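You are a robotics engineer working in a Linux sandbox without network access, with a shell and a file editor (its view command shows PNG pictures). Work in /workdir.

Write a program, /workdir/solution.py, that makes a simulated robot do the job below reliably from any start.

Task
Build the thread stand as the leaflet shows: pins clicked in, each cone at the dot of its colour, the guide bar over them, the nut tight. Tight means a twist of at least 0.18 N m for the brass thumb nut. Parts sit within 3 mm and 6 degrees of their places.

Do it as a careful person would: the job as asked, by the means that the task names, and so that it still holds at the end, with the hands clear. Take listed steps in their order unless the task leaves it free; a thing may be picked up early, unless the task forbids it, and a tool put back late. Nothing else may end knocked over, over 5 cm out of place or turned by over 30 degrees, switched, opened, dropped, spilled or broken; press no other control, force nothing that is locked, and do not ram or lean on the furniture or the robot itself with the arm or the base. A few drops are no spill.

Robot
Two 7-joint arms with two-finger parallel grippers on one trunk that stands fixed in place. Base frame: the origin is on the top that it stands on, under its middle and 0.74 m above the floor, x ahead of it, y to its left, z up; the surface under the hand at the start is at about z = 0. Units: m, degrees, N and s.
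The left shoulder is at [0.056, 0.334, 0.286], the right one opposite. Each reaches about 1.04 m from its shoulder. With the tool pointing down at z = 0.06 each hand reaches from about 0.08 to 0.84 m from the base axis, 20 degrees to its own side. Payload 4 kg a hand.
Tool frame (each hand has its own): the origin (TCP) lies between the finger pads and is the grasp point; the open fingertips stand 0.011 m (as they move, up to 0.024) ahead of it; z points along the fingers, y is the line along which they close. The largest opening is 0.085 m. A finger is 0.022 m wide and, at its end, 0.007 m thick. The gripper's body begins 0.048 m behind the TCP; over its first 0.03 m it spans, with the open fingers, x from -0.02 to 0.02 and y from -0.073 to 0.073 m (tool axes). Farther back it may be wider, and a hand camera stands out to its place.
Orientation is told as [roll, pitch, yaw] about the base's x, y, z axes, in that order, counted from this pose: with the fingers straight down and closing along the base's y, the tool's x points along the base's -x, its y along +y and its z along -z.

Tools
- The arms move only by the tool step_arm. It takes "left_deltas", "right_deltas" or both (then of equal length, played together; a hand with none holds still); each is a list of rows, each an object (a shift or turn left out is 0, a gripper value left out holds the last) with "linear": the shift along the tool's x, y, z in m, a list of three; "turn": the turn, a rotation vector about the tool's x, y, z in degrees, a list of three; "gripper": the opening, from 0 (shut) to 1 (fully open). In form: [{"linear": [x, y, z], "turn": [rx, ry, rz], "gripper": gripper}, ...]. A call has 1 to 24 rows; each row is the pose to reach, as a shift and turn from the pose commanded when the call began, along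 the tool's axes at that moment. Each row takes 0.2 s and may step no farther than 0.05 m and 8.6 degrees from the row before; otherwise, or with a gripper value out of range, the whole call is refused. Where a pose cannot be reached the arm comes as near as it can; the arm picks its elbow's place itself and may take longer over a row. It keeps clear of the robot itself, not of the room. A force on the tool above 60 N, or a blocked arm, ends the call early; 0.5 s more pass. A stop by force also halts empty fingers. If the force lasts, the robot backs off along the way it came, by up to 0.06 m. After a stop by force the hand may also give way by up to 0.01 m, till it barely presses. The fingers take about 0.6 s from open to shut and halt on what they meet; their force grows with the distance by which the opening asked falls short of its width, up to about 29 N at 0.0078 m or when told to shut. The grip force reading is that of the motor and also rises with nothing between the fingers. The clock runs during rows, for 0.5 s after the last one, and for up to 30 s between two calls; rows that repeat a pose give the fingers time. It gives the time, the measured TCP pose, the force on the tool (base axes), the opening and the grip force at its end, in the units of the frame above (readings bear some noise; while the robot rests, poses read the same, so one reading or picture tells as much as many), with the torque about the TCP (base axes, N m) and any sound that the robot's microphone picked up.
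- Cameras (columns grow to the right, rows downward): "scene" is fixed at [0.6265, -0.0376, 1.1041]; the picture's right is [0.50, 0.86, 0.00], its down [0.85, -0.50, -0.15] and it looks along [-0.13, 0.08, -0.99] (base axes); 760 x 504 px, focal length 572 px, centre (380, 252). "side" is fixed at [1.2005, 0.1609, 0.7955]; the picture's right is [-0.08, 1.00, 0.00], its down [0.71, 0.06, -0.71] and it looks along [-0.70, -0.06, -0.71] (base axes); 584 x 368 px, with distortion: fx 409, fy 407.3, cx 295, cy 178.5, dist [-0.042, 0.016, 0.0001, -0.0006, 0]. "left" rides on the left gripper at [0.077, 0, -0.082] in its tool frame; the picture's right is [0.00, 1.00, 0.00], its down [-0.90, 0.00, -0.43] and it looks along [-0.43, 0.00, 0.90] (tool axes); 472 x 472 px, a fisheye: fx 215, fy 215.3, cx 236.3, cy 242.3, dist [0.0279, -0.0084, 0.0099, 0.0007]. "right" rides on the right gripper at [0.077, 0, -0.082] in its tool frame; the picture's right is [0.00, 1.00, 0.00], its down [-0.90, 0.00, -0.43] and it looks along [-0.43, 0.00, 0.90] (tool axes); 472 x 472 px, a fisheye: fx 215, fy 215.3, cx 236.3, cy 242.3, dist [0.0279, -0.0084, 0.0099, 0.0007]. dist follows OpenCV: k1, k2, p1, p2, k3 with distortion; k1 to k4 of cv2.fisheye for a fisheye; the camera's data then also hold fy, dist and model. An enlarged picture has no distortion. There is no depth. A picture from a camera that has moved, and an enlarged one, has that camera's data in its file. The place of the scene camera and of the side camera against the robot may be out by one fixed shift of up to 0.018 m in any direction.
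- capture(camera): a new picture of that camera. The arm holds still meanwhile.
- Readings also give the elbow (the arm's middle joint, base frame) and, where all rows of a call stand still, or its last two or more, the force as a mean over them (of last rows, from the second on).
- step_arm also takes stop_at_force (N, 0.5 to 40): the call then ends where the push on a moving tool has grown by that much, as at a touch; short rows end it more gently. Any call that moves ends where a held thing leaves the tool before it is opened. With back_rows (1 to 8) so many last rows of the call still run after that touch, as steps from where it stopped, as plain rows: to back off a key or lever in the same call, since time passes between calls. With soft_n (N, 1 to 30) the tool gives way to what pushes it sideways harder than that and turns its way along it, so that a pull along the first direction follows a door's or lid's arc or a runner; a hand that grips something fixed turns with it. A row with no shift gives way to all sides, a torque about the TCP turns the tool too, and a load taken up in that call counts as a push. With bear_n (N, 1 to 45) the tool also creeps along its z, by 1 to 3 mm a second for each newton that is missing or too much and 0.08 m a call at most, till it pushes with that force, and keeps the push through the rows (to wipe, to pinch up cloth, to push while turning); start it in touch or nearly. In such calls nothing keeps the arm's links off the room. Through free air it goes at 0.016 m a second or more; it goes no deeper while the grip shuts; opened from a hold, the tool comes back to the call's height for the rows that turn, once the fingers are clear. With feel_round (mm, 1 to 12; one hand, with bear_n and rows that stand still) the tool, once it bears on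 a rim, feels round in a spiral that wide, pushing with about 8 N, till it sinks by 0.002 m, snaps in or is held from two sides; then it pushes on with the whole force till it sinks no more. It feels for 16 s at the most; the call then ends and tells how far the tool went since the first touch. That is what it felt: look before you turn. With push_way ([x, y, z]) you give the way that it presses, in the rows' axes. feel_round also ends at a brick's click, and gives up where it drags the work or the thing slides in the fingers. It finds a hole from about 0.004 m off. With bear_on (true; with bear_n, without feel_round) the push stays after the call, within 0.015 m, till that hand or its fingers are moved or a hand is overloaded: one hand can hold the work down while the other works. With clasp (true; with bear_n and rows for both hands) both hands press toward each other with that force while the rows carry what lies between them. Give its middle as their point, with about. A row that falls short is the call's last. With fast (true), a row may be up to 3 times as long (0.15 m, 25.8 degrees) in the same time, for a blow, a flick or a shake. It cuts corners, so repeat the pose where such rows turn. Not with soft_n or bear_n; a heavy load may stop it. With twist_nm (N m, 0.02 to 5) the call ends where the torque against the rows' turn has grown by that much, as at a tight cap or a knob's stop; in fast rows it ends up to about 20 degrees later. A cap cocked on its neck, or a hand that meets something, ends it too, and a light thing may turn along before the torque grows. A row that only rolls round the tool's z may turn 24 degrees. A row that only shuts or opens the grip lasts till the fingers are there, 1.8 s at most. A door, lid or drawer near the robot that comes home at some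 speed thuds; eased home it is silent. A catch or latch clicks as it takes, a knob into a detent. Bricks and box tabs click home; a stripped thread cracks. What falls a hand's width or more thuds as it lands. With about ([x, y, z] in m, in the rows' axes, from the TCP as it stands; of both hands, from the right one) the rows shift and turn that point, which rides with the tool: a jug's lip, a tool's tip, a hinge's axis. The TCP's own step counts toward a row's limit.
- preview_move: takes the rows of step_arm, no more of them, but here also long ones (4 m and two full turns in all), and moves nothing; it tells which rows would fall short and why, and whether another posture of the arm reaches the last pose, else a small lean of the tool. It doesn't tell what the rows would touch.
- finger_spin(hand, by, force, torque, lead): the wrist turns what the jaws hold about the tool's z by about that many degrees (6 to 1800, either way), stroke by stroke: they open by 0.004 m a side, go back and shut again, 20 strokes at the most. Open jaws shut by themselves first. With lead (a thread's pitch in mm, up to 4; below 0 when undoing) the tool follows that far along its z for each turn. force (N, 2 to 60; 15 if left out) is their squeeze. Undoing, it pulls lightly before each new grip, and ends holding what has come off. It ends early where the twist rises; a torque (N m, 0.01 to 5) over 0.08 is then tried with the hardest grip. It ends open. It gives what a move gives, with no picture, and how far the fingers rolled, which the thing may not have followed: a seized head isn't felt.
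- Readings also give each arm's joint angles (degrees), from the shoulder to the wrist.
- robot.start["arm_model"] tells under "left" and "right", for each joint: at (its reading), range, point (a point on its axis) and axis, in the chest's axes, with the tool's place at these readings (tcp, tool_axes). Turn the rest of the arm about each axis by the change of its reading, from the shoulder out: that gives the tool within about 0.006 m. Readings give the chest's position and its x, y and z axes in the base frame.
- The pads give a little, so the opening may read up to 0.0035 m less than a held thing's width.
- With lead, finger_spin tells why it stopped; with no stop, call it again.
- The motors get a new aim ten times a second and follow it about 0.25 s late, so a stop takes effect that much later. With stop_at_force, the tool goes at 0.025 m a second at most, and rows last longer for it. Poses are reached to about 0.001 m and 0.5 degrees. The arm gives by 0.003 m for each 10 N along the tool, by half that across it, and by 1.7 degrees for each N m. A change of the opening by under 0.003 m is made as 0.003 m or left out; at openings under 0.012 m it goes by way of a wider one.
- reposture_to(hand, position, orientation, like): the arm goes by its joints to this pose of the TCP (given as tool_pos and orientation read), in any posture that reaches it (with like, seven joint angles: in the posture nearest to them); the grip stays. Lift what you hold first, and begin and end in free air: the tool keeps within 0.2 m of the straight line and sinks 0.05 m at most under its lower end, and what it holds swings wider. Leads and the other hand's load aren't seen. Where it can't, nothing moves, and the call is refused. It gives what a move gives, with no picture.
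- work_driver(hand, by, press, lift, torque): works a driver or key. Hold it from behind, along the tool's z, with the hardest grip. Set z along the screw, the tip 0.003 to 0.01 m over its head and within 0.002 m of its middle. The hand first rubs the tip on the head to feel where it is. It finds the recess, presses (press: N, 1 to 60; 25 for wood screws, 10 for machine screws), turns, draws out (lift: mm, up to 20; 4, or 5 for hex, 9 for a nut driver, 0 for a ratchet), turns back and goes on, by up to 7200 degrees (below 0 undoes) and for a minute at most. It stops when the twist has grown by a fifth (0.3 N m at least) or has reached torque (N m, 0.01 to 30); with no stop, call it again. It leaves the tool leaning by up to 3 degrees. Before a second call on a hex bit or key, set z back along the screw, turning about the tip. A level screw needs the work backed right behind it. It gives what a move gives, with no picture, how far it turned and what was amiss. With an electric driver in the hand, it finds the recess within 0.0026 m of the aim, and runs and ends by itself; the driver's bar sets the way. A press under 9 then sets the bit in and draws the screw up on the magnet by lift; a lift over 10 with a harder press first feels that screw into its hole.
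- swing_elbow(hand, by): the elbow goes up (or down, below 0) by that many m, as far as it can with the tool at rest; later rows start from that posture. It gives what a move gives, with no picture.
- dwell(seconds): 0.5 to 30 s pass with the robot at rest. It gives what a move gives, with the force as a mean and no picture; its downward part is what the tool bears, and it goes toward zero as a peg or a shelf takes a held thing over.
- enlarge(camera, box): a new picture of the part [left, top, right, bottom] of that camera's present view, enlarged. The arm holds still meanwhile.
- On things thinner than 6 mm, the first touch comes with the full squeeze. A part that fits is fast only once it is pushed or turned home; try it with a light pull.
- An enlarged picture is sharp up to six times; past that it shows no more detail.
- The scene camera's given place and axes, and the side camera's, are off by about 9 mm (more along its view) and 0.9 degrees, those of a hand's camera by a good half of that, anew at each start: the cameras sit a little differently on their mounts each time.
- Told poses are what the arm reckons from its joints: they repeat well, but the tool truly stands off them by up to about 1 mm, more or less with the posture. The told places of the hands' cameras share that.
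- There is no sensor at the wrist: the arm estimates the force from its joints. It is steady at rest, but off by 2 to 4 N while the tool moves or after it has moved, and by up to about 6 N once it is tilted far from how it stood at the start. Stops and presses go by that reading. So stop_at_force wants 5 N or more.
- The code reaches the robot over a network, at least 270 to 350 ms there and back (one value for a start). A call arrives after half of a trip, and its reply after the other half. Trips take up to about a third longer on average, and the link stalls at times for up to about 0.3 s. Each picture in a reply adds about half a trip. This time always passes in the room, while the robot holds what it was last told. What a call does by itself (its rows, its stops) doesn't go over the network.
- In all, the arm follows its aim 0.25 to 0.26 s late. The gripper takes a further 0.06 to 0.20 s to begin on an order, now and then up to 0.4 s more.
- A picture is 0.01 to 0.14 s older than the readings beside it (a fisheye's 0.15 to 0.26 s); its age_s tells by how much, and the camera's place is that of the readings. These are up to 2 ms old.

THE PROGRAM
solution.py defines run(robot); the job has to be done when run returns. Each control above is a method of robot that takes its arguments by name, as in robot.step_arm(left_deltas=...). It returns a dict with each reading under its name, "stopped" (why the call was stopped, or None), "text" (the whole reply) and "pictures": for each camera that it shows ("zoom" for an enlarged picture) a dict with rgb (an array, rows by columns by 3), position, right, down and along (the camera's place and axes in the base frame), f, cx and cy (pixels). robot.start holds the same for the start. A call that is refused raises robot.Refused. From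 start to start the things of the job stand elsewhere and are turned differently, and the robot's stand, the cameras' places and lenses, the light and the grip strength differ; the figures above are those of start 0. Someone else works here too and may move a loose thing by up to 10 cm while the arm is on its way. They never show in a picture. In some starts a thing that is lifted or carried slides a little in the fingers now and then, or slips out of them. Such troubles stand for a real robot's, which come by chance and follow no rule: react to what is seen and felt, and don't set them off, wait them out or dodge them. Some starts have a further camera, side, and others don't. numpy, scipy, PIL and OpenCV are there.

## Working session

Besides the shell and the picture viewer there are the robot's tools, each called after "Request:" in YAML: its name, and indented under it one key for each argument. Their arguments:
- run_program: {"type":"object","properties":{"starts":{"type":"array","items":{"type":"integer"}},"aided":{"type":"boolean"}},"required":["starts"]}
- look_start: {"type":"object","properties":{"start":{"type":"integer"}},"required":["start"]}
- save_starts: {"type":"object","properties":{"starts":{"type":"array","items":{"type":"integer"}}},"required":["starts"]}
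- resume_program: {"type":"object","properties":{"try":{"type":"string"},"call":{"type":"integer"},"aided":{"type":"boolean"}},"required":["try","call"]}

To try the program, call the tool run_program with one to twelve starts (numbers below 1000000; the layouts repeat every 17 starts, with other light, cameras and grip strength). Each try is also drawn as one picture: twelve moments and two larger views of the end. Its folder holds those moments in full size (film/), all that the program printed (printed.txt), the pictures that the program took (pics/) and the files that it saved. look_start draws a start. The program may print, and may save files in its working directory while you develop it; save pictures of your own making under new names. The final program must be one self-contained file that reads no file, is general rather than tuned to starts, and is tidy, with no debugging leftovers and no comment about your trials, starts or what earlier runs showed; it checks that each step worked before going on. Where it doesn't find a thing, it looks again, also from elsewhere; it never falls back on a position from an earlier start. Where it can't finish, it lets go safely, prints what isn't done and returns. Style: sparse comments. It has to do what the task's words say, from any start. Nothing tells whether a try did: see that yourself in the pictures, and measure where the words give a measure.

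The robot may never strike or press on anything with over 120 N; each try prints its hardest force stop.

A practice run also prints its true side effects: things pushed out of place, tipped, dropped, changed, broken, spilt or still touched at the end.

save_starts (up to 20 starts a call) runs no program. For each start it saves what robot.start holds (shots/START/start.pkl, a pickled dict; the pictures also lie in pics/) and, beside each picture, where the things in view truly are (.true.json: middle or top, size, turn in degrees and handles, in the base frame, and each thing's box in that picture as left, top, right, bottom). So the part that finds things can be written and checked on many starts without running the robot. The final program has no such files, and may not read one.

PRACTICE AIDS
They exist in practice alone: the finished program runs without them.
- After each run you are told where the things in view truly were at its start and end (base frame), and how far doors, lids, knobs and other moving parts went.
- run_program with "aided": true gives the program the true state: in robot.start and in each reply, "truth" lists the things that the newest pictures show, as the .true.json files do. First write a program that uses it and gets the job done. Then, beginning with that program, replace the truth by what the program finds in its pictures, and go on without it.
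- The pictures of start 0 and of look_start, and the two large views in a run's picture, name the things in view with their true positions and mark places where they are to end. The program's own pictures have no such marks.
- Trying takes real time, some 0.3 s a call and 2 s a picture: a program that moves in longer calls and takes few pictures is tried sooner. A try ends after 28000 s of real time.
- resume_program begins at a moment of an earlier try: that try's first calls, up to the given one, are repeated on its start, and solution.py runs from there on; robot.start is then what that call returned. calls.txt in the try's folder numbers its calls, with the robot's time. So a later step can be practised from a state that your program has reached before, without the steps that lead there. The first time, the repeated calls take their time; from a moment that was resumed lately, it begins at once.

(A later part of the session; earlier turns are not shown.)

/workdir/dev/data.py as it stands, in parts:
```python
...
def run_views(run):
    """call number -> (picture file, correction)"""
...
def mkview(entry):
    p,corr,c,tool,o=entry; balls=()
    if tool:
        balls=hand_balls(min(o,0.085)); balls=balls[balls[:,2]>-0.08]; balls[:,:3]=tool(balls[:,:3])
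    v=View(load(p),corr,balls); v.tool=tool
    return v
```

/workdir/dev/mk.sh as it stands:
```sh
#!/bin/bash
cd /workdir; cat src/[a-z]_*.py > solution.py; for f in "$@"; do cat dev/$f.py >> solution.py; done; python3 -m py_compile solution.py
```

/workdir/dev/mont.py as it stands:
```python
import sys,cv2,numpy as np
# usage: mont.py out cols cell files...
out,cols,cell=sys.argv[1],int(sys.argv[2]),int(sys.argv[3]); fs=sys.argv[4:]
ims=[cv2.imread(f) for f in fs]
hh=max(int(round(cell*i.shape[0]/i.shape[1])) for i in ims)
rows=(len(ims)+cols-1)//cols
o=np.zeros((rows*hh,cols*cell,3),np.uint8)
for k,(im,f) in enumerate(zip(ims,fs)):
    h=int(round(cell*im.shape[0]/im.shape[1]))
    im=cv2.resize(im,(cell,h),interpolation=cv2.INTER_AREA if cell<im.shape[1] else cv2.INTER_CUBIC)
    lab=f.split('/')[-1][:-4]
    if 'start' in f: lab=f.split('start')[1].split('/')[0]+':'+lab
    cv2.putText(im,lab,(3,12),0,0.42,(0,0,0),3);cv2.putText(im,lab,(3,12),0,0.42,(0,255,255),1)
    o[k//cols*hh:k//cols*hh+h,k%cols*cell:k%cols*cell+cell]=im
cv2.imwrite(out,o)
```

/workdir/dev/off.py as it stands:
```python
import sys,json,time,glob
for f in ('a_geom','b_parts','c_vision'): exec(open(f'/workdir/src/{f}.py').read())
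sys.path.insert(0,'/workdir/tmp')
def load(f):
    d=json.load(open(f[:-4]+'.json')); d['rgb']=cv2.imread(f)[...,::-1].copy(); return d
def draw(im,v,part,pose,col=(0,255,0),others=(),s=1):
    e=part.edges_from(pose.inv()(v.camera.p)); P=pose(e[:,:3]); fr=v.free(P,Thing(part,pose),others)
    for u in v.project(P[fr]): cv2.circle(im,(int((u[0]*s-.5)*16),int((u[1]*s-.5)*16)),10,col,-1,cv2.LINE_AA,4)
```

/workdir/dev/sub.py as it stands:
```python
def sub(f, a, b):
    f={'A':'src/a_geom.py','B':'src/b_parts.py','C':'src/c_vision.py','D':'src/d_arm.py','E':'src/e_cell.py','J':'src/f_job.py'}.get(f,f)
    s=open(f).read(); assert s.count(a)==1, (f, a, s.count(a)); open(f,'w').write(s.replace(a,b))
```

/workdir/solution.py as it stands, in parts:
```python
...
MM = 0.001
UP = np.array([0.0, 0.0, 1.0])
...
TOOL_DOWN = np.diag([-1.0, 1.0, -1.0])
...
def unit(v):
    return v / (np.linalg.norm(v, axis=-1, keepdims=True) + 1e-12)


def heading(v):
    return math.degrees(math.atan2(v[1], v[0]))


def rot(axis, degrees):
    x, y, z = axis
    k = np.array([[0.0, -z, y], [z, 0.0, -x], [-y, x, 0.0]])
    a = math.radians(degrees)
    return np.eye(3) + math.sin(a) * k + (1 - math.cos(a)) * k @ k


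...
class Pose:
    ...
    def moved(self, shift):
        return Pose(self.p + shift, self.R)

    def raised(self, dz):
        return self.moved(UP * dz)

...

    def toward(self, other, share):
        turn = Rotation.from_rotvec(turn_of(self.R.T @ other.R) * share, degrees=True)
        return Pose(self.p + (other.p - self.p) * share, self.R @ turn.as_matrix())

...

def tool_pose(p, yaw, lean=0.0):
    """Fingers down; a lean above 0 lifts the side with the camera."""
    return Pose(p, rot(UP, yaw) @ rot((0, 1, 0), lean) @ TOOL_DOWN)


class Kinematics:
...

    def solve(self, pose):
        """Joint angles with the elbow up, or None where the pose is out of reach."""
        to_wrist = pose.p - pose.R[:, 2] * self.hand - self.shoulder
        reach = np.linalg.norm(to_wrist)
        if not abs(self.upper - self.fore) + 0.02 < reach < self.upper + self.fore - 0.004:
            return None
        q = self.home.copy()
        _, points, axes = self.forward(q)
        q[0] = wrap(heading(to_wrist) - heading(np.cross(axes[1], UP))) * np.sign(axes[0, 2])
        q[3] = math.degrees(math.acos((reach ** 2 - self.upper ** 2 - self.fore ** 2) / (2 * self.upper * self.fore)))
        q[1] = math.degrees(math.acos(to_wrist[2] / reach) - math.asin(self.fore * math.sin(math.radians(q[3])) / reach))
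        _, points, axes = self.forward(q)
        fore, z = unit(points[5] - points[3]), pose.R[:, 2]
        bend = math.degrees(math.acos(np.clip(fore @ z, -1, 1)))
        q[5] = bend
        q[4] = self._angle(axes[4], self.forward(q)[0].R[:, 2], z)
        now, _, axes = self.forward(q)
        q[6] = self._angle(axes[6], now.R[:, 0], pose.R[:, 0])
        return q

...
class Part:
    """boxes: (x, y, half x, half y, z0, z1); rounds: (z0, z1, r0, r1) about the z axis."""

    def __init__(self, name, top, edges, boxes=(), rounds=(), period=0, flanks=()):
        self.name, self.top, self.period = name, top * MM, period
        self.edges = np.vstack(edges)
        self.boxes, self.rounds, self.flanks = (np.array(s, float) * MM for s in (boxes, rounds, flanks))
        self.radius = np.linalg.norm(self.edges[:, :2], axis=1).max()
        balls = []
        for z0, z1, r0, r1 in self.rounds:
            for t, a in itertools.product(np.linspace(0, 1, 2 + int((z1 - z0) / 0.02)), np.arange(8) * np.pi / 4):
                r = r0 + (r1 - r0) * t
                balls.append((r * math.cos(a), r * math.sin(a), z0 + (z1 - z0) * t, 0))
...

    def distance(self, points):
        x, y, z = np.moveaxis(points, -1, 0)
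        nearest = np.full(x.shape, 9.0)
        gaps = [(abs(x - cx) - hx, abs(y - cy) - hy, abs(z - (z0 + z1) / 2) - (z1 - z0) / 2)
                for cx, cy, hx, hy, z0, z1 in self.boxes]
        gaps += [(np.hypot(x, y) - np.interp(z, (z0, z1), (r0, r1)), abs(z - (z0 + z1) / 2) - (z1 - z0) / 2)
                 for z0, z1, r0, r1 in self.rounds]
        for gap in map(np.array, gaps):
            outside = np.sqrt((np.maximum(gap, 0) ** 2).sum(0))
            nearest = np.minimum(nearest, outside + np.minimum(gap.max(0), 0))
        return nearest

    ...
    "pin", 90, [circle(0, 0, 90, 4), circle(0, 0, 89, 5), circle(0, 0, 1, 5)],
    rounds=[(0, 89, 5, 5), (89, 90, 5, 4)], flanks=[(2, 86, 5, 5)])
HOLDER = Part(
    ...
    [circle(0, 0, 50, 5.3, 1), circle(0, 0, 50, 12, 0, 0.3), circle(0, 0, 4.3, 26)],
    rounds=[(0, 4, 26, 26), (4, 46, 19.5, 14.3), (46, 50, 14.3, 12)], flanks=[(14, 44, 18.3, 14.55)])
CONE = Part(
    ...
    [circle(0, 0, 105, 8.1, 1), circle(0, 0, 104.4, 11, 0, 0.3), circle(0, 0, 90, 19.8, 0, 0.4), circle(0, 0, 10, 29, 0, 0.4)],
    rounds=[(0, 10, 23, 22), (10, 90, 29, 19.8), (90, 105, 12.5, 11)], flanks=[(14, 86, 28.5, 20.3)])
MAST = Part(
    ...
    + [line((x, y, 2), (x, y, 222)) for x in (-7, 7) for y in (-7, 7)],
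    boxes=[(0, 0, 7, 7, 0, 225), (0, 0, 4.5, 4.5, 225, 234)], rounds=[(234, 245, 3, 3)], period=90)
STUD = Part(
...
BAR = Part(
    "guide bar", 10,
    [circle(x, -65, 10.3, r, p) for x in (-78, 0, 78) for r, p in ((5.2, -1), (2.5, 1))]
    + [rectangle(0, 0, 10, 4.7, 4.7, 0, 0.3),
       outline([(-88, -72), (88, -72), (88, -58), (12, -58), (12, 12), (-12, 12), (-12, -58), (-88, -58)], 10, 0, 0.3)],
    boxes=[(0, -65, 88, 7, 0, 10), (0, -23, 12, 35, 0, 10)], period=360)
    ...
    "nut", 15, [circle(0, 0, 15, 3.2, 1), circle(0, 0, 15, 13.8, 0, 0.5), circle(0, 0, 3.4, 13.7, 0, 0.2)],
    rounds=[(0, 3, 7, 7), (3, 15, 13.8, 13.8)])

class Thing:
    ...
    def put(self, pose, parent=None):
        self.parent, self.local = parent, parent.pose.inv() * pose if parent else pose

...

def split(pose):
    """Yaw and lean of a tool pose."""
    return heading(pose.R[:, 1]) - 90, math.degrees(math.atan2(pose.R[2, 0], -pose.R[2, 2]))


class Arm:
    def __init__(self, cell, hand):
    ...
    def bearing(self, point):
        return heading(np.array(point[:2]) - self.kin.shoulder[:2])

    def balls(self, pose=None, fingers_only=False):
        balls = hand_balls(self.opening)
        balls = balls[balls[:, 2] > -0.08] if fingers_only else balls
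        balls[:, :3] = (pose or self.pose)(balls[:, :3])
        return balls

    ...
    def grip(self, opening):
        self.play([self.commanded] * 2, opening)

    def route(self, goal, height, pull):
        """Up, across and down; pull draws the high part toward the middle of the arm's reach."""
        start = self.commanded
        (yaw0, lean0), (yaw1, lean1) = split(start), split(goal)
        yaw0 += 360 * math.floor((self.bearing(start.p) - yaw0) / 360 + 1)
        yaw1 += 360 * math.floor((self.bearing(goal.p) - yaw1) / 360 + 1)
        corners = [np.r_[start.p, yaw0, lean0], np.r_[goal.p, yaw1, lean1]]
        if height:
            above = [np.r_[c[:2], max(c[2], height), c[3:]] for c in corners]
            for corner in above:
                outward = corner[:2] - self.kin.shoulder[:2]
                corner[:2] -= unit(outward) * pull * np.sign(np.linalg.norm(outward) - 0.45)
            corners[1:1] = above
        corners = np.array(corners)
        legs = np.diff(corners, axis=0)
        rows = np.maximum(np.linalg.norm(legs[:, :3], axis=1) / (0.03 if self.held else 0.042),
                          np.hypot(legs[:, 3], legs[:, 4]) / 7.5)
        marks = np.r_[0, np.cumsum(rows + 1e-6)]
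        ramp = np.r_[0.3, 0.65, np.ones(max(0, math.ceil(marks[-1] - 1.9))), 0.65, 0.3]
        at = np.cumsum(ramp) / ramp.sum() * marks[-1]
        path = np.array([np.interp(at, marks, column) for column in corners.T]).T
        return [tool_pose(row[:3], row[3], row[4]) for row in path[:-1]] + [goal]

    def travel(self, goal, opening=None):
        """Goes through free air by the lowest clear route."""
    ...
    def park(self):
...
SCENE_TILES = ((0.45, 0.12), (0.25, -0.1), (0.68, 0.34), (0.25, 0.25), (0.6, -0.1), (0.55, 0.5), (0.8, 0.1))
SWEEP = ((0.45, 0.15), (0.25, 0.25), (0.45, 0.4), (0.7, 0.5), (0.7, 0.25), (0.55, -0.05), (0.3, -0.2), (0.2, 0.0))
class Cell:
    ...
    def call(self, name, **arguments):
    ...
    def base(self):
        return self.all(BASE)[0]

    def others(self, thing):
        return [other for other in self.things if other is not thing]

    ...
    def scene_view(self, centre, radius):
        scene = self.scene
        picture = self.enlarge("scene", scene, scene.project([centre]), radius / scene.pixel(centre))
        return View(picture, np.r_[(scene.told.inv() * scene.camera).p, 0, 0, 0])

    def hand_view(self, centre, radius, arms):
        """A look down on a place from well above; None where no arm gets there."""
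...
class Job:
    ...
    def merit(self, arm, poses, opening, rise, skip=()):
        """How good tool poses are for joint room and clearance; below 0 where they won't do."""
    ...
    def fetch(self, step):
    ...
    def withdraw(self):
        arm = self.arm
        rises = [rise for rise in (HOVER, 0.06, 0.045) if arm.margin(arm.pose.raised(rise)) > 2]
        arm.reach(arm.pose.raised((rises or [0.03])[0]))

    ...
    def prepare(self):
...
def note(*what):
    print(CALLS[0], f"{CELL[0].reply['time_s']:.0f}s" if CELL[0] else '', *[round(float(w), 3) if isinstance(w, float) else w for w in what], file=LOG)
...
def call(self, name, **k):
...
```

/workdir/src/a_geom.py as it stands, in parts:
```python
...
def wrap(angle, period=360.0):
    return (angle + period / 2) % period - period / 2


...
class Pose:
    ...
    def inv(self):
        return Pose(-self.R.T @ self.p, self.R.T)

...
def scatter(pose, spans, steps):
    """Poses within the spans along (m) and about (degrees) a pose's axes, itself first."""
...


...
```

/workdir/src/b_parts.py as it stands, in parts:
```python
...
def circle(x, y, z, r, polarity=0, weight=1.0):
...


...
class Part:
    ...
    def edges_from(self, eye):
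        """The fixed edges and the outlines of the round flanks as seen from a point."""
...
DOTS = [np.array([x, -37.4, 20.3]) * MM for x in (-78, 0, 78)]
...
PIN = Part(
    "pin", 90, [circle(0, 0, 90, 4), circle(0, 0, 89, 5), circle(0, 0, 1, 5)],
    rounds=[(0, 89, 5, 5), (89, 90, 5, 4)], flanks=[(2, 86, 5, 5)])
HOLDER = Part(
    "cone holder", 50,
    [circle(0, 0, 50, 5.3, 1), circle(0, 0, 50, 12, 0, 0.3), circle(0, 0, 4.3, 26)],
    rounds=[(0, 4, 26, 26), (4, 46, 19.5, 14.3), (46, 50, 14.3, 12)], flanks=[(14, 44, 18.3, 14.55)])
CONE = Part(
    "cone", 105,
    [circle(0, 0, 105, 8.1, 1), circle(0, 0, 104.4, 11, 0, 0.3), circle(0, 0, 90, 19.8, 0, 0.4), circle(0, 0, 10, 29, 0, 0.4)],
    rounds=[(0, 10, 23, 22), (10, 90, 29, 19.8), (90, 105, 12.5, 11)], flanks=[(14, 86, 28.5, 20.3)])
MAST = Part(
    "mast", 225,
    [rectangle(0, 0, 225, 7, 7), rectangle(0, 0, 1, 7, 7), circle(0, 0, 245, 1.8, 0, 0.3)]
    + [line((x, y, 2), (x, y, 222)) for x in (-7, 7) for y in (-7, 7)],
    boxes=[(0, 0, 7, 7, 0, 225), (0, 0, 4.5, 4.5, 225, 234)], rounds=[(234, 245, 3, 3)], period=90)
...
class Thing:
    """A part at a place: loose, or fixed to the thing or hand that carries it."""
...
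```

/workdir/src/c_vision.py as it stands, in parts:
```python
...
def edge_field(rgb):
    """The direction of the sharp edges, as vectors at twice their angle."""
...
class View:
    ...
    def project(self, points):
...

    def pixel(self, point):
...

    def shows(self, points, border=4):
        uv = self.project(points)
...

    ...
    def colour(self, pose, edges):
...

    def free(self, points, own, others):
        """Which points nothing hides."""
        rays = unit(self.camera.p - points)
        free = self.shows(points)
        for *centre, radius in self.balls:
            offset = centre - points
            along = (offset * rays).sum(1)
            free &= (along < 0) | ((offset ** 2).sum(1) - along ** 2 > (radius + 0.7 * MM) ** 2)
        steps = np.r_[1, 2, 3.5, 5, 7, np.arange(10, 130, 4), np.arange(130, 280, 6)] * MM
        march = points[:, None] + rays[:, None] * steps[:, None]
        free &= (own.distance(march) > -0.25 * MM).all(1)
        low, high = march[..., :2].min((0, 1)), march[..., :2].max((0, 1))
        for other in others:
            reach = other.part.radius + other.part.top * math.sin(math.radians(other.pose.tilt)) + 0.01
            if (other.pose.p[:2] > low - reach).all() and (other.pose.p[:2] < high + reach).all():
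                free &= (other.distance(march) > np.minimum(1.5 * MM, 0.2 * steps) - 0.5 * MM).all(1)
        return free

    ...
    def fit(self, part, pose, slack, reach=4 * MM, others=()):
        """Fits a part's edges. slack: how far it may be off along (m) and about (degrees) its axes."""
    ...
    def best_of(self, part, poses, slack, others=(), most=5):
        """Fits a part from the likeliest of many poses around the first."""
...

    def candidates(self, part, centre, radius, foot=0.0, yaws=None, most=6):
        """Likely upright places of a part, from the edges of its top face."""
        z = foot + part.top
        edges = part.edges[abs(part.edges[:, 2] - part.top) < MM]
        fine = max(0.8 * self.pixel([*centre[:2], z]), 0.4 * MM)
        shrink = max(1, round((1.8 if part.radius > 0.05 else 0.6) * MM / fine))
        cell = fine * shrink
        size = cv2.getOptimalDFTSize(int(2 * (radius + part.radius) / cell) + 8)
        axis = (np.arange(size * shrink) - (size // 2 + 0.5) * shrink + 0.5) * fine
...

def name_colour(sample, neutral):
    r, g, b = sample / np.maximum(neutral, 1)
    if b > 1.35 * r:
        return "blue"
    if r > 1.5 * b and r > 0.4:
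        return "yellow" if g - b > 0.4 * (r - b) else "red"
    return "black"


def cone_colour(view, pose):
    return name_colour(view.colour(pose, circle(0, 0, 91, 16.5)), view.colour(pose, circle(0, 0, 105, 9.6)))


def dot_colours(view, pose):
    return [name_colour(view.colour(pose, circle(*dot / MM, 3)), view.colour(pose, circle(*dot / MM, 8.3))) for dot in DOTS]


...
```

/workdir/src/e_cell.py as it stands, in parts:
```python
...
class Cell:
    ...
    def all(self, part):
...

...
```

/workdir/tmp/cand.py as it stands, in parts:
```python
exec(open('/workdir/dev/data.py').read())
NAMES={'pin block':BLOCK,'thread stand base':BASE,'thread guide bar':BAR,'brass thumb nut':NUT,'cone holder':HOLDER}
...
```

```bash
cd /workdir && cp -r src tmp/src_023 && python3 - <<'E'
exec(open('dev/sub.py').read())
# ---- geometry
sub('A','''def tool_pose(p, yaw, lean=0.0):
    """Fingers down; a lean above 0 lifts the side with the camera."""
    return Pose(p, rot(UP, yaw) @ rot((0, 1, 0), lean) @ TOOL_DOWN)
''','''def tool_pose(p, yaw, lean=0.0, roll=0.0):
    """Fingers down; a lean above 0 lifts the side with the camera."""
    return Pose(p, rot(UP, yaw) @ rot((1, 0, 0), roll) @ rot((0, 1, 0), lean) @ TOOL_DOWN)


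def split(pose):
    """Yaw, lean and roll of a tool pose."""
    x, y, z = pose.R[2]
    return heading(pose.R[:, 1]) - 90, math.degrees(math.atan2(x, -z)), math.degrees(math.asin(y))
''')
sub('A','''    def toward(self, other, share):''','''    def spun(self, degrees, point):
        """Turned about the plumb line through a point."""
        turn = rot(UP, degrees)
        return Pose(point + turn @ (self.p - point), turn @ self.R)

    def toward(self, other, share):''')
sub('A','''    def solve(self, pose):''','''    def forearms(self, poses):
        """Points along the forearm for each tool pose."""
        wrists = np.array([pose.p - pose.R[:, 2] * self.hand for pose in poses])
        way = unit(wrists - self.shoulder)
        reach = np.linalg.norm(wrists - self.shoulder, axis=1, keepdims=True)
        along = (self.upper ** 2 - self.fore ** 2 + reach ** 2) / (2 * reach)
        rise = np.sqrt(np.maximum(self.upper ** 2 - along ** 2, 0))
        elbows = self.shoulder + way * along + unit(UP - way * way[:, 2:]) * rise
        return np.stack([wrists + (elbows - wrists) * share for share in (0.15, 0.3, 0.5)], 1)

    def solve(self, pose):''')
sub('D','''def split(pose):
    """Yaw and lean of a tool pose."""
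    return heading(pose.R[:, 1]) - 90, math.degrees(math.atan2(pose.R[2, 0], -pose.R[2, 2]))


''','')
# ---- parts
sub('B','''    """boxes: (x, y, half x, half y, z0, z1); rounds: (z0, z1, r0, r1) about the z axis."""

    def __init__(self, name, top, edges, boxes=(), rounds=(), period=0, flanks=()):
        self.name, self.top, self.period = name, top * MM, period''','''    """boxes: (x, y, half x, half y, z0, z1); rounds and flanks: (z0, z1, r0, r1) about the z axis;
    period: the turn after which it looks the same; tilts: those at which it comes to rest when dropped."""

    def __init__(self, name, top, edges, boxes=(), rounds=(), flanks=(), period=0, tilts=(0,)):
        self.name, self.top, self.period, self.tilts = name, top * MM, period, tilts''')
sub('B','''    def distance(self, points):
        x, y, z = np.moveaxis(points, -1, 0)''','''    def resting(self, place, level=0.0, tilt=0.0):
        """Its pose on a level top, with its middle over a place."""
        pose = Pose([0, 0, 0], rot((0, 1, 0), tilt))
        return pose.moved([*(place[:2] - pose(self.middle)[:2]), level - pose(self.balls[:, :3])[:, 2].min()])

    def distance(self, points):
        x, y, z = np.moveaxis(points, -1, 0)''')
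sub('B','''flanks=[(2, 86, 5, 5)])''','''flanks=[(2, 86, 5, 5)], tilts=(90,))''')
sub('B','''flanks=[(14, 44, 18.3, 14.55)])''','''flanks=[(14, 44, 18.3, 14.55)],
    tilts=(0, 105.6))''')
sub('B','''flanks=[(14, 86, 28.5, 20.3)])''','''flanks=[(14, 86, 28.5, 20.3)],
    tilts=(0, 96.6))''')
sub('B','''rounds=[(234, 245, 3, 3)], period=90)''','''rounds=[(234, 245, 3, 3)], flanks=[(235, 243, 3, 3)],
    period=90, tilts=(90,))''')
sub('B','''rounds=[(0, 3, 7, 7), (3, 15, 13.8, 13.8)])''','''rounds=[(0, 3, 7, 7), (3, 15, 13.8, 13.8)], tilts=(0, 90))''')
E
cat > dev/x6.py <<'E'
def patch(job): pass
def run(robot):
    job = Job(robot); job.prepare(); cell = job.cell
    import pickle
    order = [job.steps[i] for i in (0, 1, 9, 3, 6, 11, 10)]
    for k, step in enumerate(order):
        try:
            job.fetch(step)
        except Trouble as t:
            note('skip', t); job.arm.grip(0.06); job.withdraw(); continue
        arm, thing = job.arm, step.thing
        grid = np.array([(x, y, 0.01) for x in np.arange(0.2, 0.8, 0.02) for y in np.arange(-0.2, 0.5, 0.02)])
        inside = (grid[:, :2] @ cell.fence[:, :2].T + cell.fence[:, 2]).max(-1)
        room = np.minimum(np.min([t.distance(grid) for t in cell.others(thing)], 0), 0.04 - inside)
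        spot = grid[room.argmax()] * [1, 1, 0]
        if k == 1: spot = cell.base.pose([40, 60, 20]) * 0 + cell.base.pose([0.045, 0.05, 0.02])
        b = arm.bearing(spot)
        poses = [tool_pose([0, 0, 0], b + t, 55 if thing.part is not BAR else 0) for t in (90, 270, 120, 240, 60, 300, 180)]
        poses = [p.moved(spot - (p * thing.local)(thing.part.middle) * [1, 1, 0]) for p in poses]
        poses = [p.raised(spot[2] + 0.012 - (p * thing.local)(thing.part.balls[:, :3])[:, 2].min()) for p in poses]
        m = job.merit(arm, poses, 0.07, 0.05, [thing]); pose = poses[m.argmax()]
        note('drop', thing, spot, m)
        try:
            arm.travel(pose)
        except Trouble as t: note('travel', t)
        arm.held = None
        arm.grip(0.08); job.withdraw()
        thing.put(thing.part.resting(spot, spot[2], thing.part.tilts[-1]))
        v = cell.hand_view(np.r_[spot[:2], 0.03], 0.2, [arm])
        cell.call('capture', camera='scene')
        note('TRUTH', [t for t in cell.reply.get('truth', [])])
    for arm in cell.arms: arm.park()
    for x, y in SCENE_TILES[:5]:
        cell.scene_view(np.r_[x, y, 0.03], 0.24)
    for x, y in SWEEP[:7]:
        cell.hand_view(np.r_[x, y, 0.03], 0.22, cell.arms[:1])
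E
python3 - <<'E'
exec(open('/workdir/dev/sub.py').read())
import os; os.chdir('/workdir')
sub('D','''(yaw0, lean0), (yaw1, lean1) = split(start), split(goal)''','''(yaw0, *tilt0), (yaw1, *tilt1) = split(start), split(goal)''')
sub('D','''corners = [np.r_[start.p, yaw0, lean0], np.r_[goal.p, yaw1, lean1]]''','''corners = [np.r_[start.p, yaw0, tilt0], np.r_[goal.p, yaw1, tilt1]]''')
sub('D','''np.hypot(legs[:, 3], legs[:, 4]) / 7.5)''','''(np.hypot(legs[:, 3], legs[:, 4]) + abs(legs[:, 5])) / 7.5)''')
sub('D','''tool_pose(row[:3], row[3], row[4])''','''tool_pose(row[:3], *row[3:])''')
E
dev/mk.sh debug x6; grep -n "truth" runs/00[2-6]*/solution.py | head -5
```

```text
runs/006_start0/solution.py:80:    for t in robot.start['truth']: T.setdefault(t['name'],[]).append(t)
runs/006_start0/solution.py:83:    b=Bot(robot); print(str(robot.start['truth'])[:300]); T=things(robot)
```

Request:
run_program:
  starts: [1,6]
  aided: true

```text
start 1: the program ran to its end; ended at 313 s after 145 calls; force stops 0; side effects: none; picture: runs/024_start1/film.png
truly, at the start (base frame, m): thread stand base middle [0.389, 0.134, 0.024], turned 84.0 degrees; cone holder middle [0.463, 0.331, 0.025], turned 140.0 degrees; red thread cone middle [0.74, 0.349, 0.053], turned 170.0 degrees; cone holder middle [0.637, 0.154, 0.025], turned -40.0 degrees; yellow thread cone middle [0.518, 0.406, 0.053], turned 102.0 degrees; cone holder middle [0.766, 0.234, 0.025], turned -13.0 degrees; blue thread cone middle [0.552, 0.233, 0.053], turned 32.0 degrees; square mast middle [0.377, -0.115, 0.127], turned 49.0 degrees; thread guide bar middle [0.228, -0.069, 0.019], turned 63.0 degrees; spool pin middle [0.281, -0.226, 0.051], turned 49.0 degrees; spool pin middle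 [0.311, -0.191, 0.051], turned 49.0 degrees; spool pin middle [0.342, -0.155, 0.051], turned 49.0 degrees; brass thumb nut middle [0.45, -0.043, 0.008], turned 149.0 degrees; pin block middle [0.33, -0.169, 0.013], turned 49.0 degrees; wooden rest middle [0.235, -0.073, 0.007], turned 63.0 degrees; black thread cone middle [0.647, 0.315, 0.053], turned 45.0 degrees
truly, at the end (base frame, m): thread stand base middle [0.389, 0.134, 0.024], turned 84.0 degrees; cone holder middle [0.463, 0.331, 0.025], turned 140.0 degrees; red thread cone middle [0.509, 0.041, 0.023], turned 141.0 degrees; cone holder middle [0.639, 0.178, 0.018], turned 148.0 degrees; yellow thread cone middle [0.518, 0.406, 0.053], turned 102.0 degrees; cone holder middle [0.766, 0.234, 0.025], turned -13.0 degrees; blue thread cone middle [0.554, 0.232, 0.053], turned 31.0 degrees; square mast middle [0.555, 0.297, 0.007], turned 146.0 degrees; thread guide bar middle [0.228, -0.069, 0.019], turned 63.0 degrees; spool pin middle [0.511, 0.111, 0.005], turned 124.0 degrees; spool pin middle [0.372, 0.187, 0.025], turned 124.0 degrees; spool pin middle [0.342, -0.155, 0.051], turned 49.0 degrees; brass thumb nut middle [0.45, -0.043, 0.008], turned 149.0 degrees; pin block middle [0.329, -0.169, 0.013], turned 49.0 degrees; wooden rest middle [0.235, -0.073, 0.007], turned 63.0 degrees

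start 6: the program ran to its end; ended at 346 s after 154 calls; force stops 0; side effects: none; picture: runs/024_start6/film.png
truly, at the start (base frame, m): thread stand base middle [0.485, 0.149, 0.024], turned 129.0 degrees; cone holder middle [0.671, 0.247, 0.025], turned -25.0 degrees; red thread cone middle [0.777, 0.444, 0.053], turned 160.0 degrees; cone holder middle [0.618, 0.493, 0.025], turned 4.0 degrees; yellow thread cone middle [0.487, 0.403, 0.053], turned 73.0 degrees; cone holder middle [0.83, 0.332, 0.025], turned 12.0 degrees; blue thread cone middle [0.563, 0.267, 0.053], turned 61.0 degrees; square mast middle [0.356, -0.091, 0.127], turned 37.0 degrees; thread guide bar middle [0.259, 0.071, 0.019], turned 65.0 degrees; spool pin middle [0.239, -0.18, 0.051], turned 37.0 degrees; spool pin middle [0.276, -0.151, 0.051], turned 37.0 degrees; spool pin middle [0.314, -0.123, 0.051], turned 37.0 degrees; brass thumb nut middle [0.442, -0.01, 0.008], turned -6.0 degrees; thread stand leaflet middle [0.356, 0.523, 0.133], turned 47.0 degrees; pin block middle [0.299, -0.134, 0.013], turned 37.0 degrees; wooden rest middle [0.266, 0.068, 0.007], turned 65.0 degrees
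truly, at the end (base frame, m): thread stand base middle [0.485, 0.149, 0.024], turned 129.0 degrees; cone holder middle [0.671, 0.247, 0.025], turned -25.0 degrees; red thread cone middle [0.434, 0.29, 0.036], turned -114.0 degrees; cone holder middle [0.391, 0.033, 0.018], turned 173.0 degrees; yellow thread cone middle [0.487, 0.403, 0.053], turned 73.0 degrees; cone holder middle [0.83, 0.332, 0.025], turned 12.0 degrees; blue thread cone middle [0.563, 0.267, 0.053], turned 61.0 degrees; square mast middle [0.663, 0.4, 0.007], turned -17.0 degrees; thread guide bar middle [0.259, 0.071, 0.019], turned 65.0 degrees; spool pin middle [0.712, 0.325, 0.005], turned 151.0 degrees; spool pin middle [0.452, 0.171, 0.025], turned -25.0 degrees; spool pin middle [0.314, -0.123, 0.051], turned 37.0 degrees; brass thumb nut middle [0.442, -0.01, 0.008], turned -6.0 degrees; pin block middle [0.299, -0.134, 0.013], turned 37.0 degrees
```

```bash
cd /workdir && for r in 024_start1 024_start6; do grep 'skip\|travel\|drop\|!!' runs/$r/log.txt | cut -c1-150; done; python3 dev/mont.py tmp/m.png 3 470 $(ls runs/024_start1/pics/*_zoom.png | tail -7 | sed -n '1p;3p;6p') $(ls runs/024_start6/pics/*_zoom.png | tail -7 | sed -n '1p;4p;5p')
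```

```text
35 94s drop pin [0.54 0.1  0.  ] [ 135.79 -999.   -999.    141.13 -999.   -999.   -999.  ]
56 138s drop pin [0.36 0.18 0.02] [ 132.01  132.01 -999.   -999.    133.41 -999.   -999.  ]
75 172s drop mast [0.56 0.32 0.  ] [-999.    142.14 -999.    147.15 -999.   -999.   -999.  ]
91 209s drop cone holder [0.66 0.2  0.  ] [-999.    141.63 -999.    141.39 -999.   -999.   -999.  ]
109 252s drop red cone [0.5  0.02 0.  ] [ 151.42  149.72  142.98  142.98 -999.   -999.   -999.  ]
118 268s !! TROUBLE in plan the nut is out of reach
118 268s skip the nut is out of reach
120 272s !! TROUBLE in plan the guide bar is out of reach
120 272s skip the guide bar is out of reach
36 96s drop pin [0.72 0.34 0.  ] [-999.   -999.    132.15  145.83 -999.   -999.   -999.  ]
59 146s drop pin [0.43 0.16 0.02] [ 139.71 -999.    125.49  120.94  122.8   138.14 -999.  ]
74 176s drop mast [0.68 0.42 0.  ] [-999.    129.34 -999.    155.   -999.   -999.   -999.  ]
96 224s drop cone holder [0.38 0.06 0.  ] [ 128.09  138.55 -999.   -999.    134.71  139.48 -999.  ]
116 271s drop red cone [0.42 0.32 0.  ] [-999.    135.42 -999.   -999.   -999.    135.94 -999.  ]
128 300s !! TROUBLE in plan the nut is out of reach
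128 300s skip the nut is out of reach
130 305s !! TROUBLE in plan the guide bar is out of reach
130 305s skip the guide bar is out of reach
```

View /workdir/tmp/m.png

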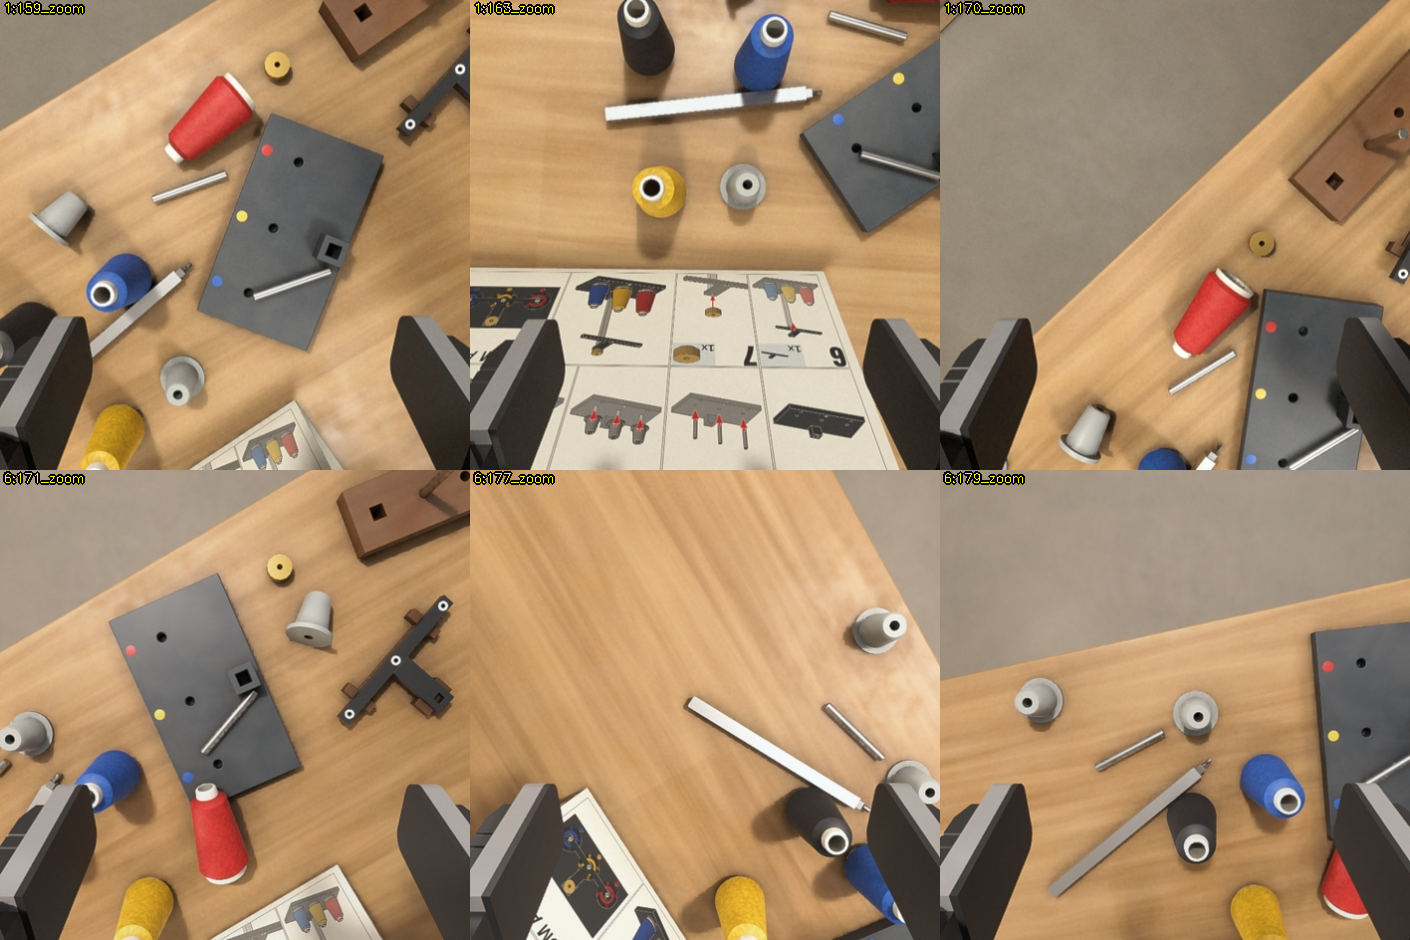

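```bash
cd /workdir && python3 - <<'E'
exec(open('dev/sub.py').read())
s=open('src/c_vision.py').read()
a=s.index('    def candidates('); b=s.index('def name_colour')
s=s[:a]+'''    def stencil(self, part, pose, z):
        """A part's edges as they show on a level plane; of a standing part, those of its top."""
        edges = part.edges_from(pose.inv()(self.camera.p))
        if pose.tilt < 45:
            edges = edges[abs(edges[:, 2] - part.top) < MM]
        else:
            edges = edges[self.unhidden(pose(edges[:, :3]), Thing(part, pose), ())]
        rays = [pose(edges[:, :3] + edges[:, 3:6] * ahead) - self.camera.p for ahead in (0, 1e-4)]
        points, next_points = (self.camera.p + ray * (z - self.camera.p[2]) / ray[:, 2:] for ray in rays)
        return points[:, :2], unit(next_points - points)[:, :2]

    def candidates(self, part, guess, radius, swing, most):
        """Likely poses of a part: the guess, shifted by up to the radius and spun by up to the swing."""
        lying, centre = guess.tilt > 45, guess(part.middle)
        z = centre[2] if lying else guess.p[2] + part.top
        extent = np.linalg.norm((guess(part.balls[:, :3]) - centre)[:, :2], axis=1).max()
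        step, swing = min(6, 0.16 / extent), min(swing, 180 if lying else part.period / 2)
        fine = max(0.8 * self.pixel([*centre[:2], z]), 0.4 * MM)
        shrink = max(1, round(min(extent / 40, 1.8 * MM) / fine))
        cell = fine * shrink
        size = cv2.getOptimalDFTSize(int(2 * (radius + extent) / cell) + 16)
        axis = (np.arange(size * shrink) - (size // 2 + 0.5) * shrink + 0.5) * fine
        grid = np.stack(np.broadcast_arrays(centre[0] + axis[None], centre[1] + axis[:, None], z), -1)
        uv = (self.project(grid) - 0.5).astype(np.float32)
        flat = cv2.remap(self.rgb, uv[..., 0], uv[..., 1], cv2.INTER_LINEAR, borderMode=cv2.BORDER_REPLICATE)
        field = cv2.resize(edge_field(flat) * self.shows(grid, 1)[..., None], (size, size), interpolation=cv2.INTER_AREA)
        field = cv2.GaussianBlur(field, (0, 0), 1.1) - cv2.GaussianBlur(field, (0, 0), 6)
        spectrum = cv2.dft(field, flags=cv2.DFT_COMPLEX_OUTPUT)
        best, best_spin = np.zeros((size, size), np.float32), np.zeros((size, size))
        for spin in np.linspace(-swing, swing, 1 + math.ceil(2 * swing / step)):
            points, tangents = self.stencil(part, guess.spun(spin, centre), z)
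            (x, y), (tx, ty) = np.round((points - centre[:2]) / cell).astype(int).T, tangents.T
            stencil = np.zeros((size, size, 2), np.float32)
            np.add.at(stencil, (y % size, x % size), np.c_[ty * ty - tx * tx, -2 * tx * ty] / len(points))
            product = cv2.mulSpectrums(spectrum, cv2.dft(stencil, flags=cv2.DFT_COMPLEX_OUTPUT), 0, conjB=True)
            score = cv2.idft(product, flags=cv2.DFT_SCALE)[..., 0]
            best_spin[score > best] = spin
            best = np.maximum(best, score)
        axis = (np.arange(size) - size // 2) * cell
        best *= np.hypot(axis[None], axis[:, None]) <= radius
        peaks = (best == ndimage.maximum_filter(best, int(6 * MM / cell) | 1)) & (best > max(0.025, 0.45 * best.max()))
        ranked = sorted(zip(*np.nonzero(peaks)), key=lambda ij: -best[ij])[:most]
        return [guess.spun(best_spin[i, j], centre).moved([axis[j], axis[i], 0]) for i, j in ranked]

    def fit_fallen(self, part, pose, others):
        """Fits a part that may rest with one end higher or, if long, the other way round."""
        centre = Pose(pose(part.middle), pose.R)
        if pose.tilt < 45:
            poses = scatter(centre, [3 * MM, 3 * MM, 0, 16, 16, 3], [1.5 * MM] * 3 + [4, 4, 1.5])
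            slack = [3 * MM, 3 * MM, 8 * MM, 4, 4, 2]
        else:
            poses = scatter(centre, [0, 2 * MM, 8 * MM, 4, 18, 0], [MM, MM, 2 * MM, 2, 6, 1])
            slack = [8 * MM, 3 * MM, 4 * MM, 3, 5, 0]
        poses = [p * Pose(-part.middle) for p in poses]
        ways = [poses] + [[p.spun(180, centre.p) for p in poses]] * (part is MAST)
        return max((self.best_of(part, way, slack, others, 2) for way in ways), key=lambda fit: fit.support)

    def find(self, part, guess, radius, swing=180, others=(), depth=MM, most=6, fallen=False):
        """All parts of a kind that rest about as guessed, the best first."""
        slack = [5 * MM, 5 * MM, depth, 0, 0, 3 if part.period else 0]
        reach = (4 if part.radius > 0.05 else 1.5) * MM
        fits = [self.fit_fallen(part, pose, others) if fallen else self.fit(part, pose, slack, reach, others)
                for pose in self.candidates(part, guess, radius, swing, most)]
        return sorted((fit for fit in fits if fit.seen > 0.25), key=lambda fit: -fit.support)


'''+s[b:]
open('src/c_vision.py','w').write(s)
sub('C','''        """Which points nothing hides."""
        rays = unit(self.camera.p - points)
        free = self.shows(points)
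''','''        """Which points show in the picture."""
        rays = unit(self.camera.p - points)
        free = self.shows(points) & self.unhidden(points, own, others)
''')
sub('C','''(radius + 0.7 * MM) ** 2)
        steps = ''','''(radius + 0.7 * MM) ** 2)
        return free

    def unhidden(self, points, own, others):
        rays = unit(self.camera.p - points)
        steps = ''')
sub('C','''        free &= (own.distance(march) > -0.25 * MM).all(1)''','''        free = (own.distance(march) > -0.25 * MM).all(1)''')
sub('C','''def name_colour(sample, neutral):
    r, g, b = sample / np.maximum(neutral, 1)
    if b > 1.35 * r:
        return "blue"
    if r > 1.5 * b and r > 0.4:
        return "yellow" if g - b > 0.4 * (r - b) else "red"
    return "black"


def cone_colour(view, pose):
    return name_colour(view.colour(pose, circle(0, 0, 91, 16.5)), view.colour(pose, circle(0, 0, 105, 9.6)))


def dot_colours(view, pose):
    return [name_colour(view.colour(pose, circle(*dot / MM, 3)), view.colour(pose, circle(*dot / MM, 8.3))) for dot in DOTS]
''','''HUES = {"red": 0, "yellow": 48, "green": 130, "blue": 220}


def name_colour(shares):
    r, g, b = shares
    hue = heading([2 * r - g - b, math.sqrt(3) * (g - b)])
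    return "black" if np.ptp(shares) < 0.23 else min(HUES, key=lambda name: abs(wrap(hue - HUES[name])))


def cone_colour(view, pose):
    """The thread's colour against the white of the core."""
    return name_colour(view.colour(pose, circle(0, 0, 91, 16.5)) / (view.colour(pose, circle(0, 0, 105, 9.6)) + 1))


def dot_colours(view, pose):
    """The dots' colours against the grey of the plate."""
    ratios = [view.colour(pose, circle(*dot / MM, 3)) / (view.colour(pose, circle(*dot / MM, 8.3)) + 1) for dot in DOTS]
    return tuple(name_colour(ratio / ratio.max()) for ratio in ratios)
''')
E
cat > tmp/lie.py <<'E'
exec(open('/workdir/dev/data.py').read())
END={'024_start1':[(CONE,.509,.041,0),(HOLDER,.639,.178,0),(MAST,.555,.297,0),(PIN,.511,.111,0),(PIN,.372,.187,.02)],
     '024_start6':[(CONE,.434,.29,0),(HOLDER,.391,.033,0),(MAST,.663,.4,0),(PIN,.712,.325,0),(PIN,.452,.171,.02)]}
parts=[globals()[n] for n in sys.argv[1].split(',')]; ims=[]
for run,things in END.items():
    log,V=run_views(run); cs=sorted(V)[-12:]
    for c in [cs[i] for i in eval(sys.argv[2])]:
        v=mkview(V[c]); scene=V[c][2]=='scene'
        d=v.camera.R[:,2]; centre=v.camera.p-d*(v.camera.p[2]-0.03)/d[2]
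        for part in parts:
            T=[np.array([x,y,z+0.01]) for p,x,y,z in things if p is part]; T=[t for t in T if v.shows(t[None],10)[0]]
            t0=time.process_time()
            fits=v.find(part,part.resting(centre,0,part.tilts[-1]),0.3 if scene else 0.26,most=6,fallen=True)
            out=[]
            for f in fits:
                m=f.pose(part.middle); e=min([np.linalg.norm((m-t)[:2]) for t in T] or [9])
                out.append(f"{'*' if e<(0.045 if scene else 0.015) else ''}{f.support:.2f}/{f.seen:.2f}"+(f"(z{m[2]/MM:.0f},t{f.pose.tilt:.0f})" if e<(0.045 if scene else 0.015) and len(out)<2 else ''))
            print(run[-1],c,V[c][2][0],part.name[:6],len(T),*out[:5],f'{time.process_time()-t0:.0f}s')
            if fits:
                im=v.picture['rgb'][...,::-1].copy(); draw(im,v,part,fits[0].pose); cv2.imwrite(f'tmp/l_{run[-1]}_{c}_{part.name[:6].strip()}.png',im)
E
rm -f tmp/l_*; timeout 560 python3 tmp/lie.py PIN,HOLDER,CONE,MAST '[0,2,5,7,8,9]'
```

```text
1 124 s pin 2 0.72/0.91 0.67/0.79 0.57/0.91 0.55/0.91 0.51/0.91 3s
1 124 s cone h 1 *0.98/0.55(z22,t106) 0.47/0.89 0.45/0.89 0.44/0.52 0.44/0.89 3s
1 124 s cone 1 *0.75/0.77(z21,t103) *0.73/0.75(z22,t103) 0.47/0.53 *0.45/0.79 0.40/0.65 2s
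1 124 s mast 1 0.57/0.72 0.51/0.71 0.47/0.77 0.38/0.70 0.37/0.68 4s
1 126 s pin 0 0.66/0.91 0.59/0.91 0.56/0.91 0.54/0.91 0.50/0.91 2s
1 126 s cone h 1 *0.97/0.55(z20,t105) 0.64/0.75 *0.44/0.55 0.43/0.55 0.39/0.55 2s
1 126 s cone 0 0.48/0.53 0.36/0.84 0.33/0.84 0.31/0.68 0.30/0.87 1s
1 126 s mast 1 *0.89/0.73(z4,t91) *0.89/0.73(z4,t91) *0.83/0.73 *0.66/0.68 *0.65/0.72 3s
1 131 l pin 2 0.77/0.92 0.77/0.65 0.75/0.42 0.66/0.69 0.64/0.91 2s
1 131 l cone h 1 *0.92/0.63(z22,t106) 0.70/0.63 0.67/0.72 0.60/0.27 0.39/0.88 1s
1 131 l cone 1 *0.83/0.50(z21,t97) *0.72/0.53(z21,t108) 0.33/0.58 0.21/0.57 1s
1 131 l mast 1 0.89/0.38 0.46/0.60 0.43/0.71 0.42/0.71 0.41/0.71 3s
1 135 l pin 2 0.83/0.71 0.70/0.91 0.66/0.91 0.66/0.91 0.61/0.70 2s
1 135 l cone h 0 0.65/0.63 0.51/0.54 0.45/0.44 1s
1 135 l cone 0 0.50/0.58 0.50/0.53 0.48/0.58 0.46/0.53 0.43/0.83 1s
1 135 l mast 1 0.61/0.61 0.60/0.61 *0.59/0.72 0.59/0.79 0.55/0.71 3s
1 137 l pin 0 0.92/0.74 0.66/0.75 0.62/0.91 0.61/0.91 0.60/0.91 2s
1 137 l cone h 0 0.64/0.39 0.61/0.55 0.51/0.51 0.49/0.80 0.47/0.89 1s
1 137 l cone 0 0.64/0.76 0.53/0.53 0.49/0.47 0.46/0.58 0.35/0.67 1s
1 137 l mast 1 *0.95/0.60(z9,t95) 0.82/0.56 0.78/0.78 0.77/0.79 0.75/0.70 3s
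1 139 l pin 1 0.61/0.91 0.59/0.91 0.59/0.86 0.57/0.91 0.54/0.77 1s
1 139 l cone h 1 *0.98/0.54(z21,t106) 0.60/0.54 0.56/0.25 0.49/0.59 0.48/0.42 1s
1 139 l cone 0 0.58/0.80 0.47/0.50 0.42/0.58 0.42/0.58 0.41/0.54 1s
1 139 l mast 1 *0.69/0.71(z7,t90) 0.54/0.71 *0.53/0.79 0.50/0.74 0.50/0.72 3s
6 134 s pin 1 0.79/0.75 0.65/0.68 0.65/0.68 0.62/0.91 0.52/0.81 2s
6 134 s cone h 1 *1.00/0.55(z20,t105) 0.66/0.79 0.45/0.55 0.45/0.86 0.43/0.86 2s
6 134 s cone 1 0.49/0.63 0.44/0.87 0.39/0.53 0.36/0.62 0.31/0.55 2s
6 134 s mast 0 0.69/0.72 0.68/0.72 0.67/0.71 0.66/0.74 0.63/0.71 4s
6 136 s pin 1 0.49/0.91 0.48/0.91 0.47/0.91 0.46/0.85 0.45/0.77 2s
6 136 s cone h 0 0.51/0.49 0.47/0.70 0.46/0.64 0.45/0.89 0.43/0.55 2s
6 136 s cone 0 0.52/0.62 0.51/0.62 0.50/0.65 0.49/0.66 0.48/0.62 2s
6 136 s mast 1 0.71/0.75 0.65/0.72 0.63/0.72 0.62/0.73 0.60/0.78 3s
6 140 l pin 1 0.65/0.91 0.64/0.85 0.62/0.75 0.51/0.91 0.50/0.91 1s
6 140 l cone h 1 *0.96/0.55(z20,t106) 0.56/0.29 0.53/0.64 0.39/0.33 0.35/0.49 1s
6 140 l cone 1 0.52/0.53 0.51/0.58 0.48/0.58 0.39/0.53 0.37/0.58 1s
6 140 l mast 0 0.42/0.73 0.41/0.72 0.40/0.71 0.36/0.72 0.36/0.72 3s
6 144 l pin 1 0.83/0.71 0.73/0.91 0.60/0.91 0.57/0.91 0.57/0.91 1s
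6 144 l cone h 0 0.55/0.55 0.55/0.59 0.51/0.54 0.51/0.64 0.48/0.56 1s
6 144 l cone 1 *0.76/0.53(z26,t96) 0.46/0.58 0.44/0.53 0.41/0.53 0.28/0.74 1s
6 144 l mast 1 0.63/0.71 0.61/0.77 0.60/0.70 0.59/0.72 0.59/0.72 3s
6 146 l pin 1 *0.75/0.75(z3,t109) 0.66/0.91 0.64/0.91 0.62/0.91 0.62/0.88 2s
6 146 l cone h 0 0.69/0.28 0.64/0.35 0.50/0.55 0.43/0.64 0.29/0.89 1s
6 146 l cone 0 0.44/0.53 0.43/0.53 0.39/0.53 0.30/0.75 0.30/0.53 1s
6 146 l mast 1 0.88/0.71 0.88/0.71 0.87/0.71 *0.83/0.74 *0.80/0.71 3s
6 148 l pin 2 0.67/0.91 0.65/0.91 0.61/0.91 0.60/0.91 0.54/0.91 1s
6 148 l cone h 0 0.68/0.28 0.51/0.64 0.47/0.55 0.45/0.44 0.43/0.54 1s
6 148 l cone 1 0.64/0.51 0.42/0.53 0.36/0.53 0.32/0.58 0.30/0.53 1s
6 148 l mast 1 *0.67/0.77(z11,t88) *0.66/0.77(z11,t89) *0.62/0.77 0.56/0.70 0.56/0.70 3s
```

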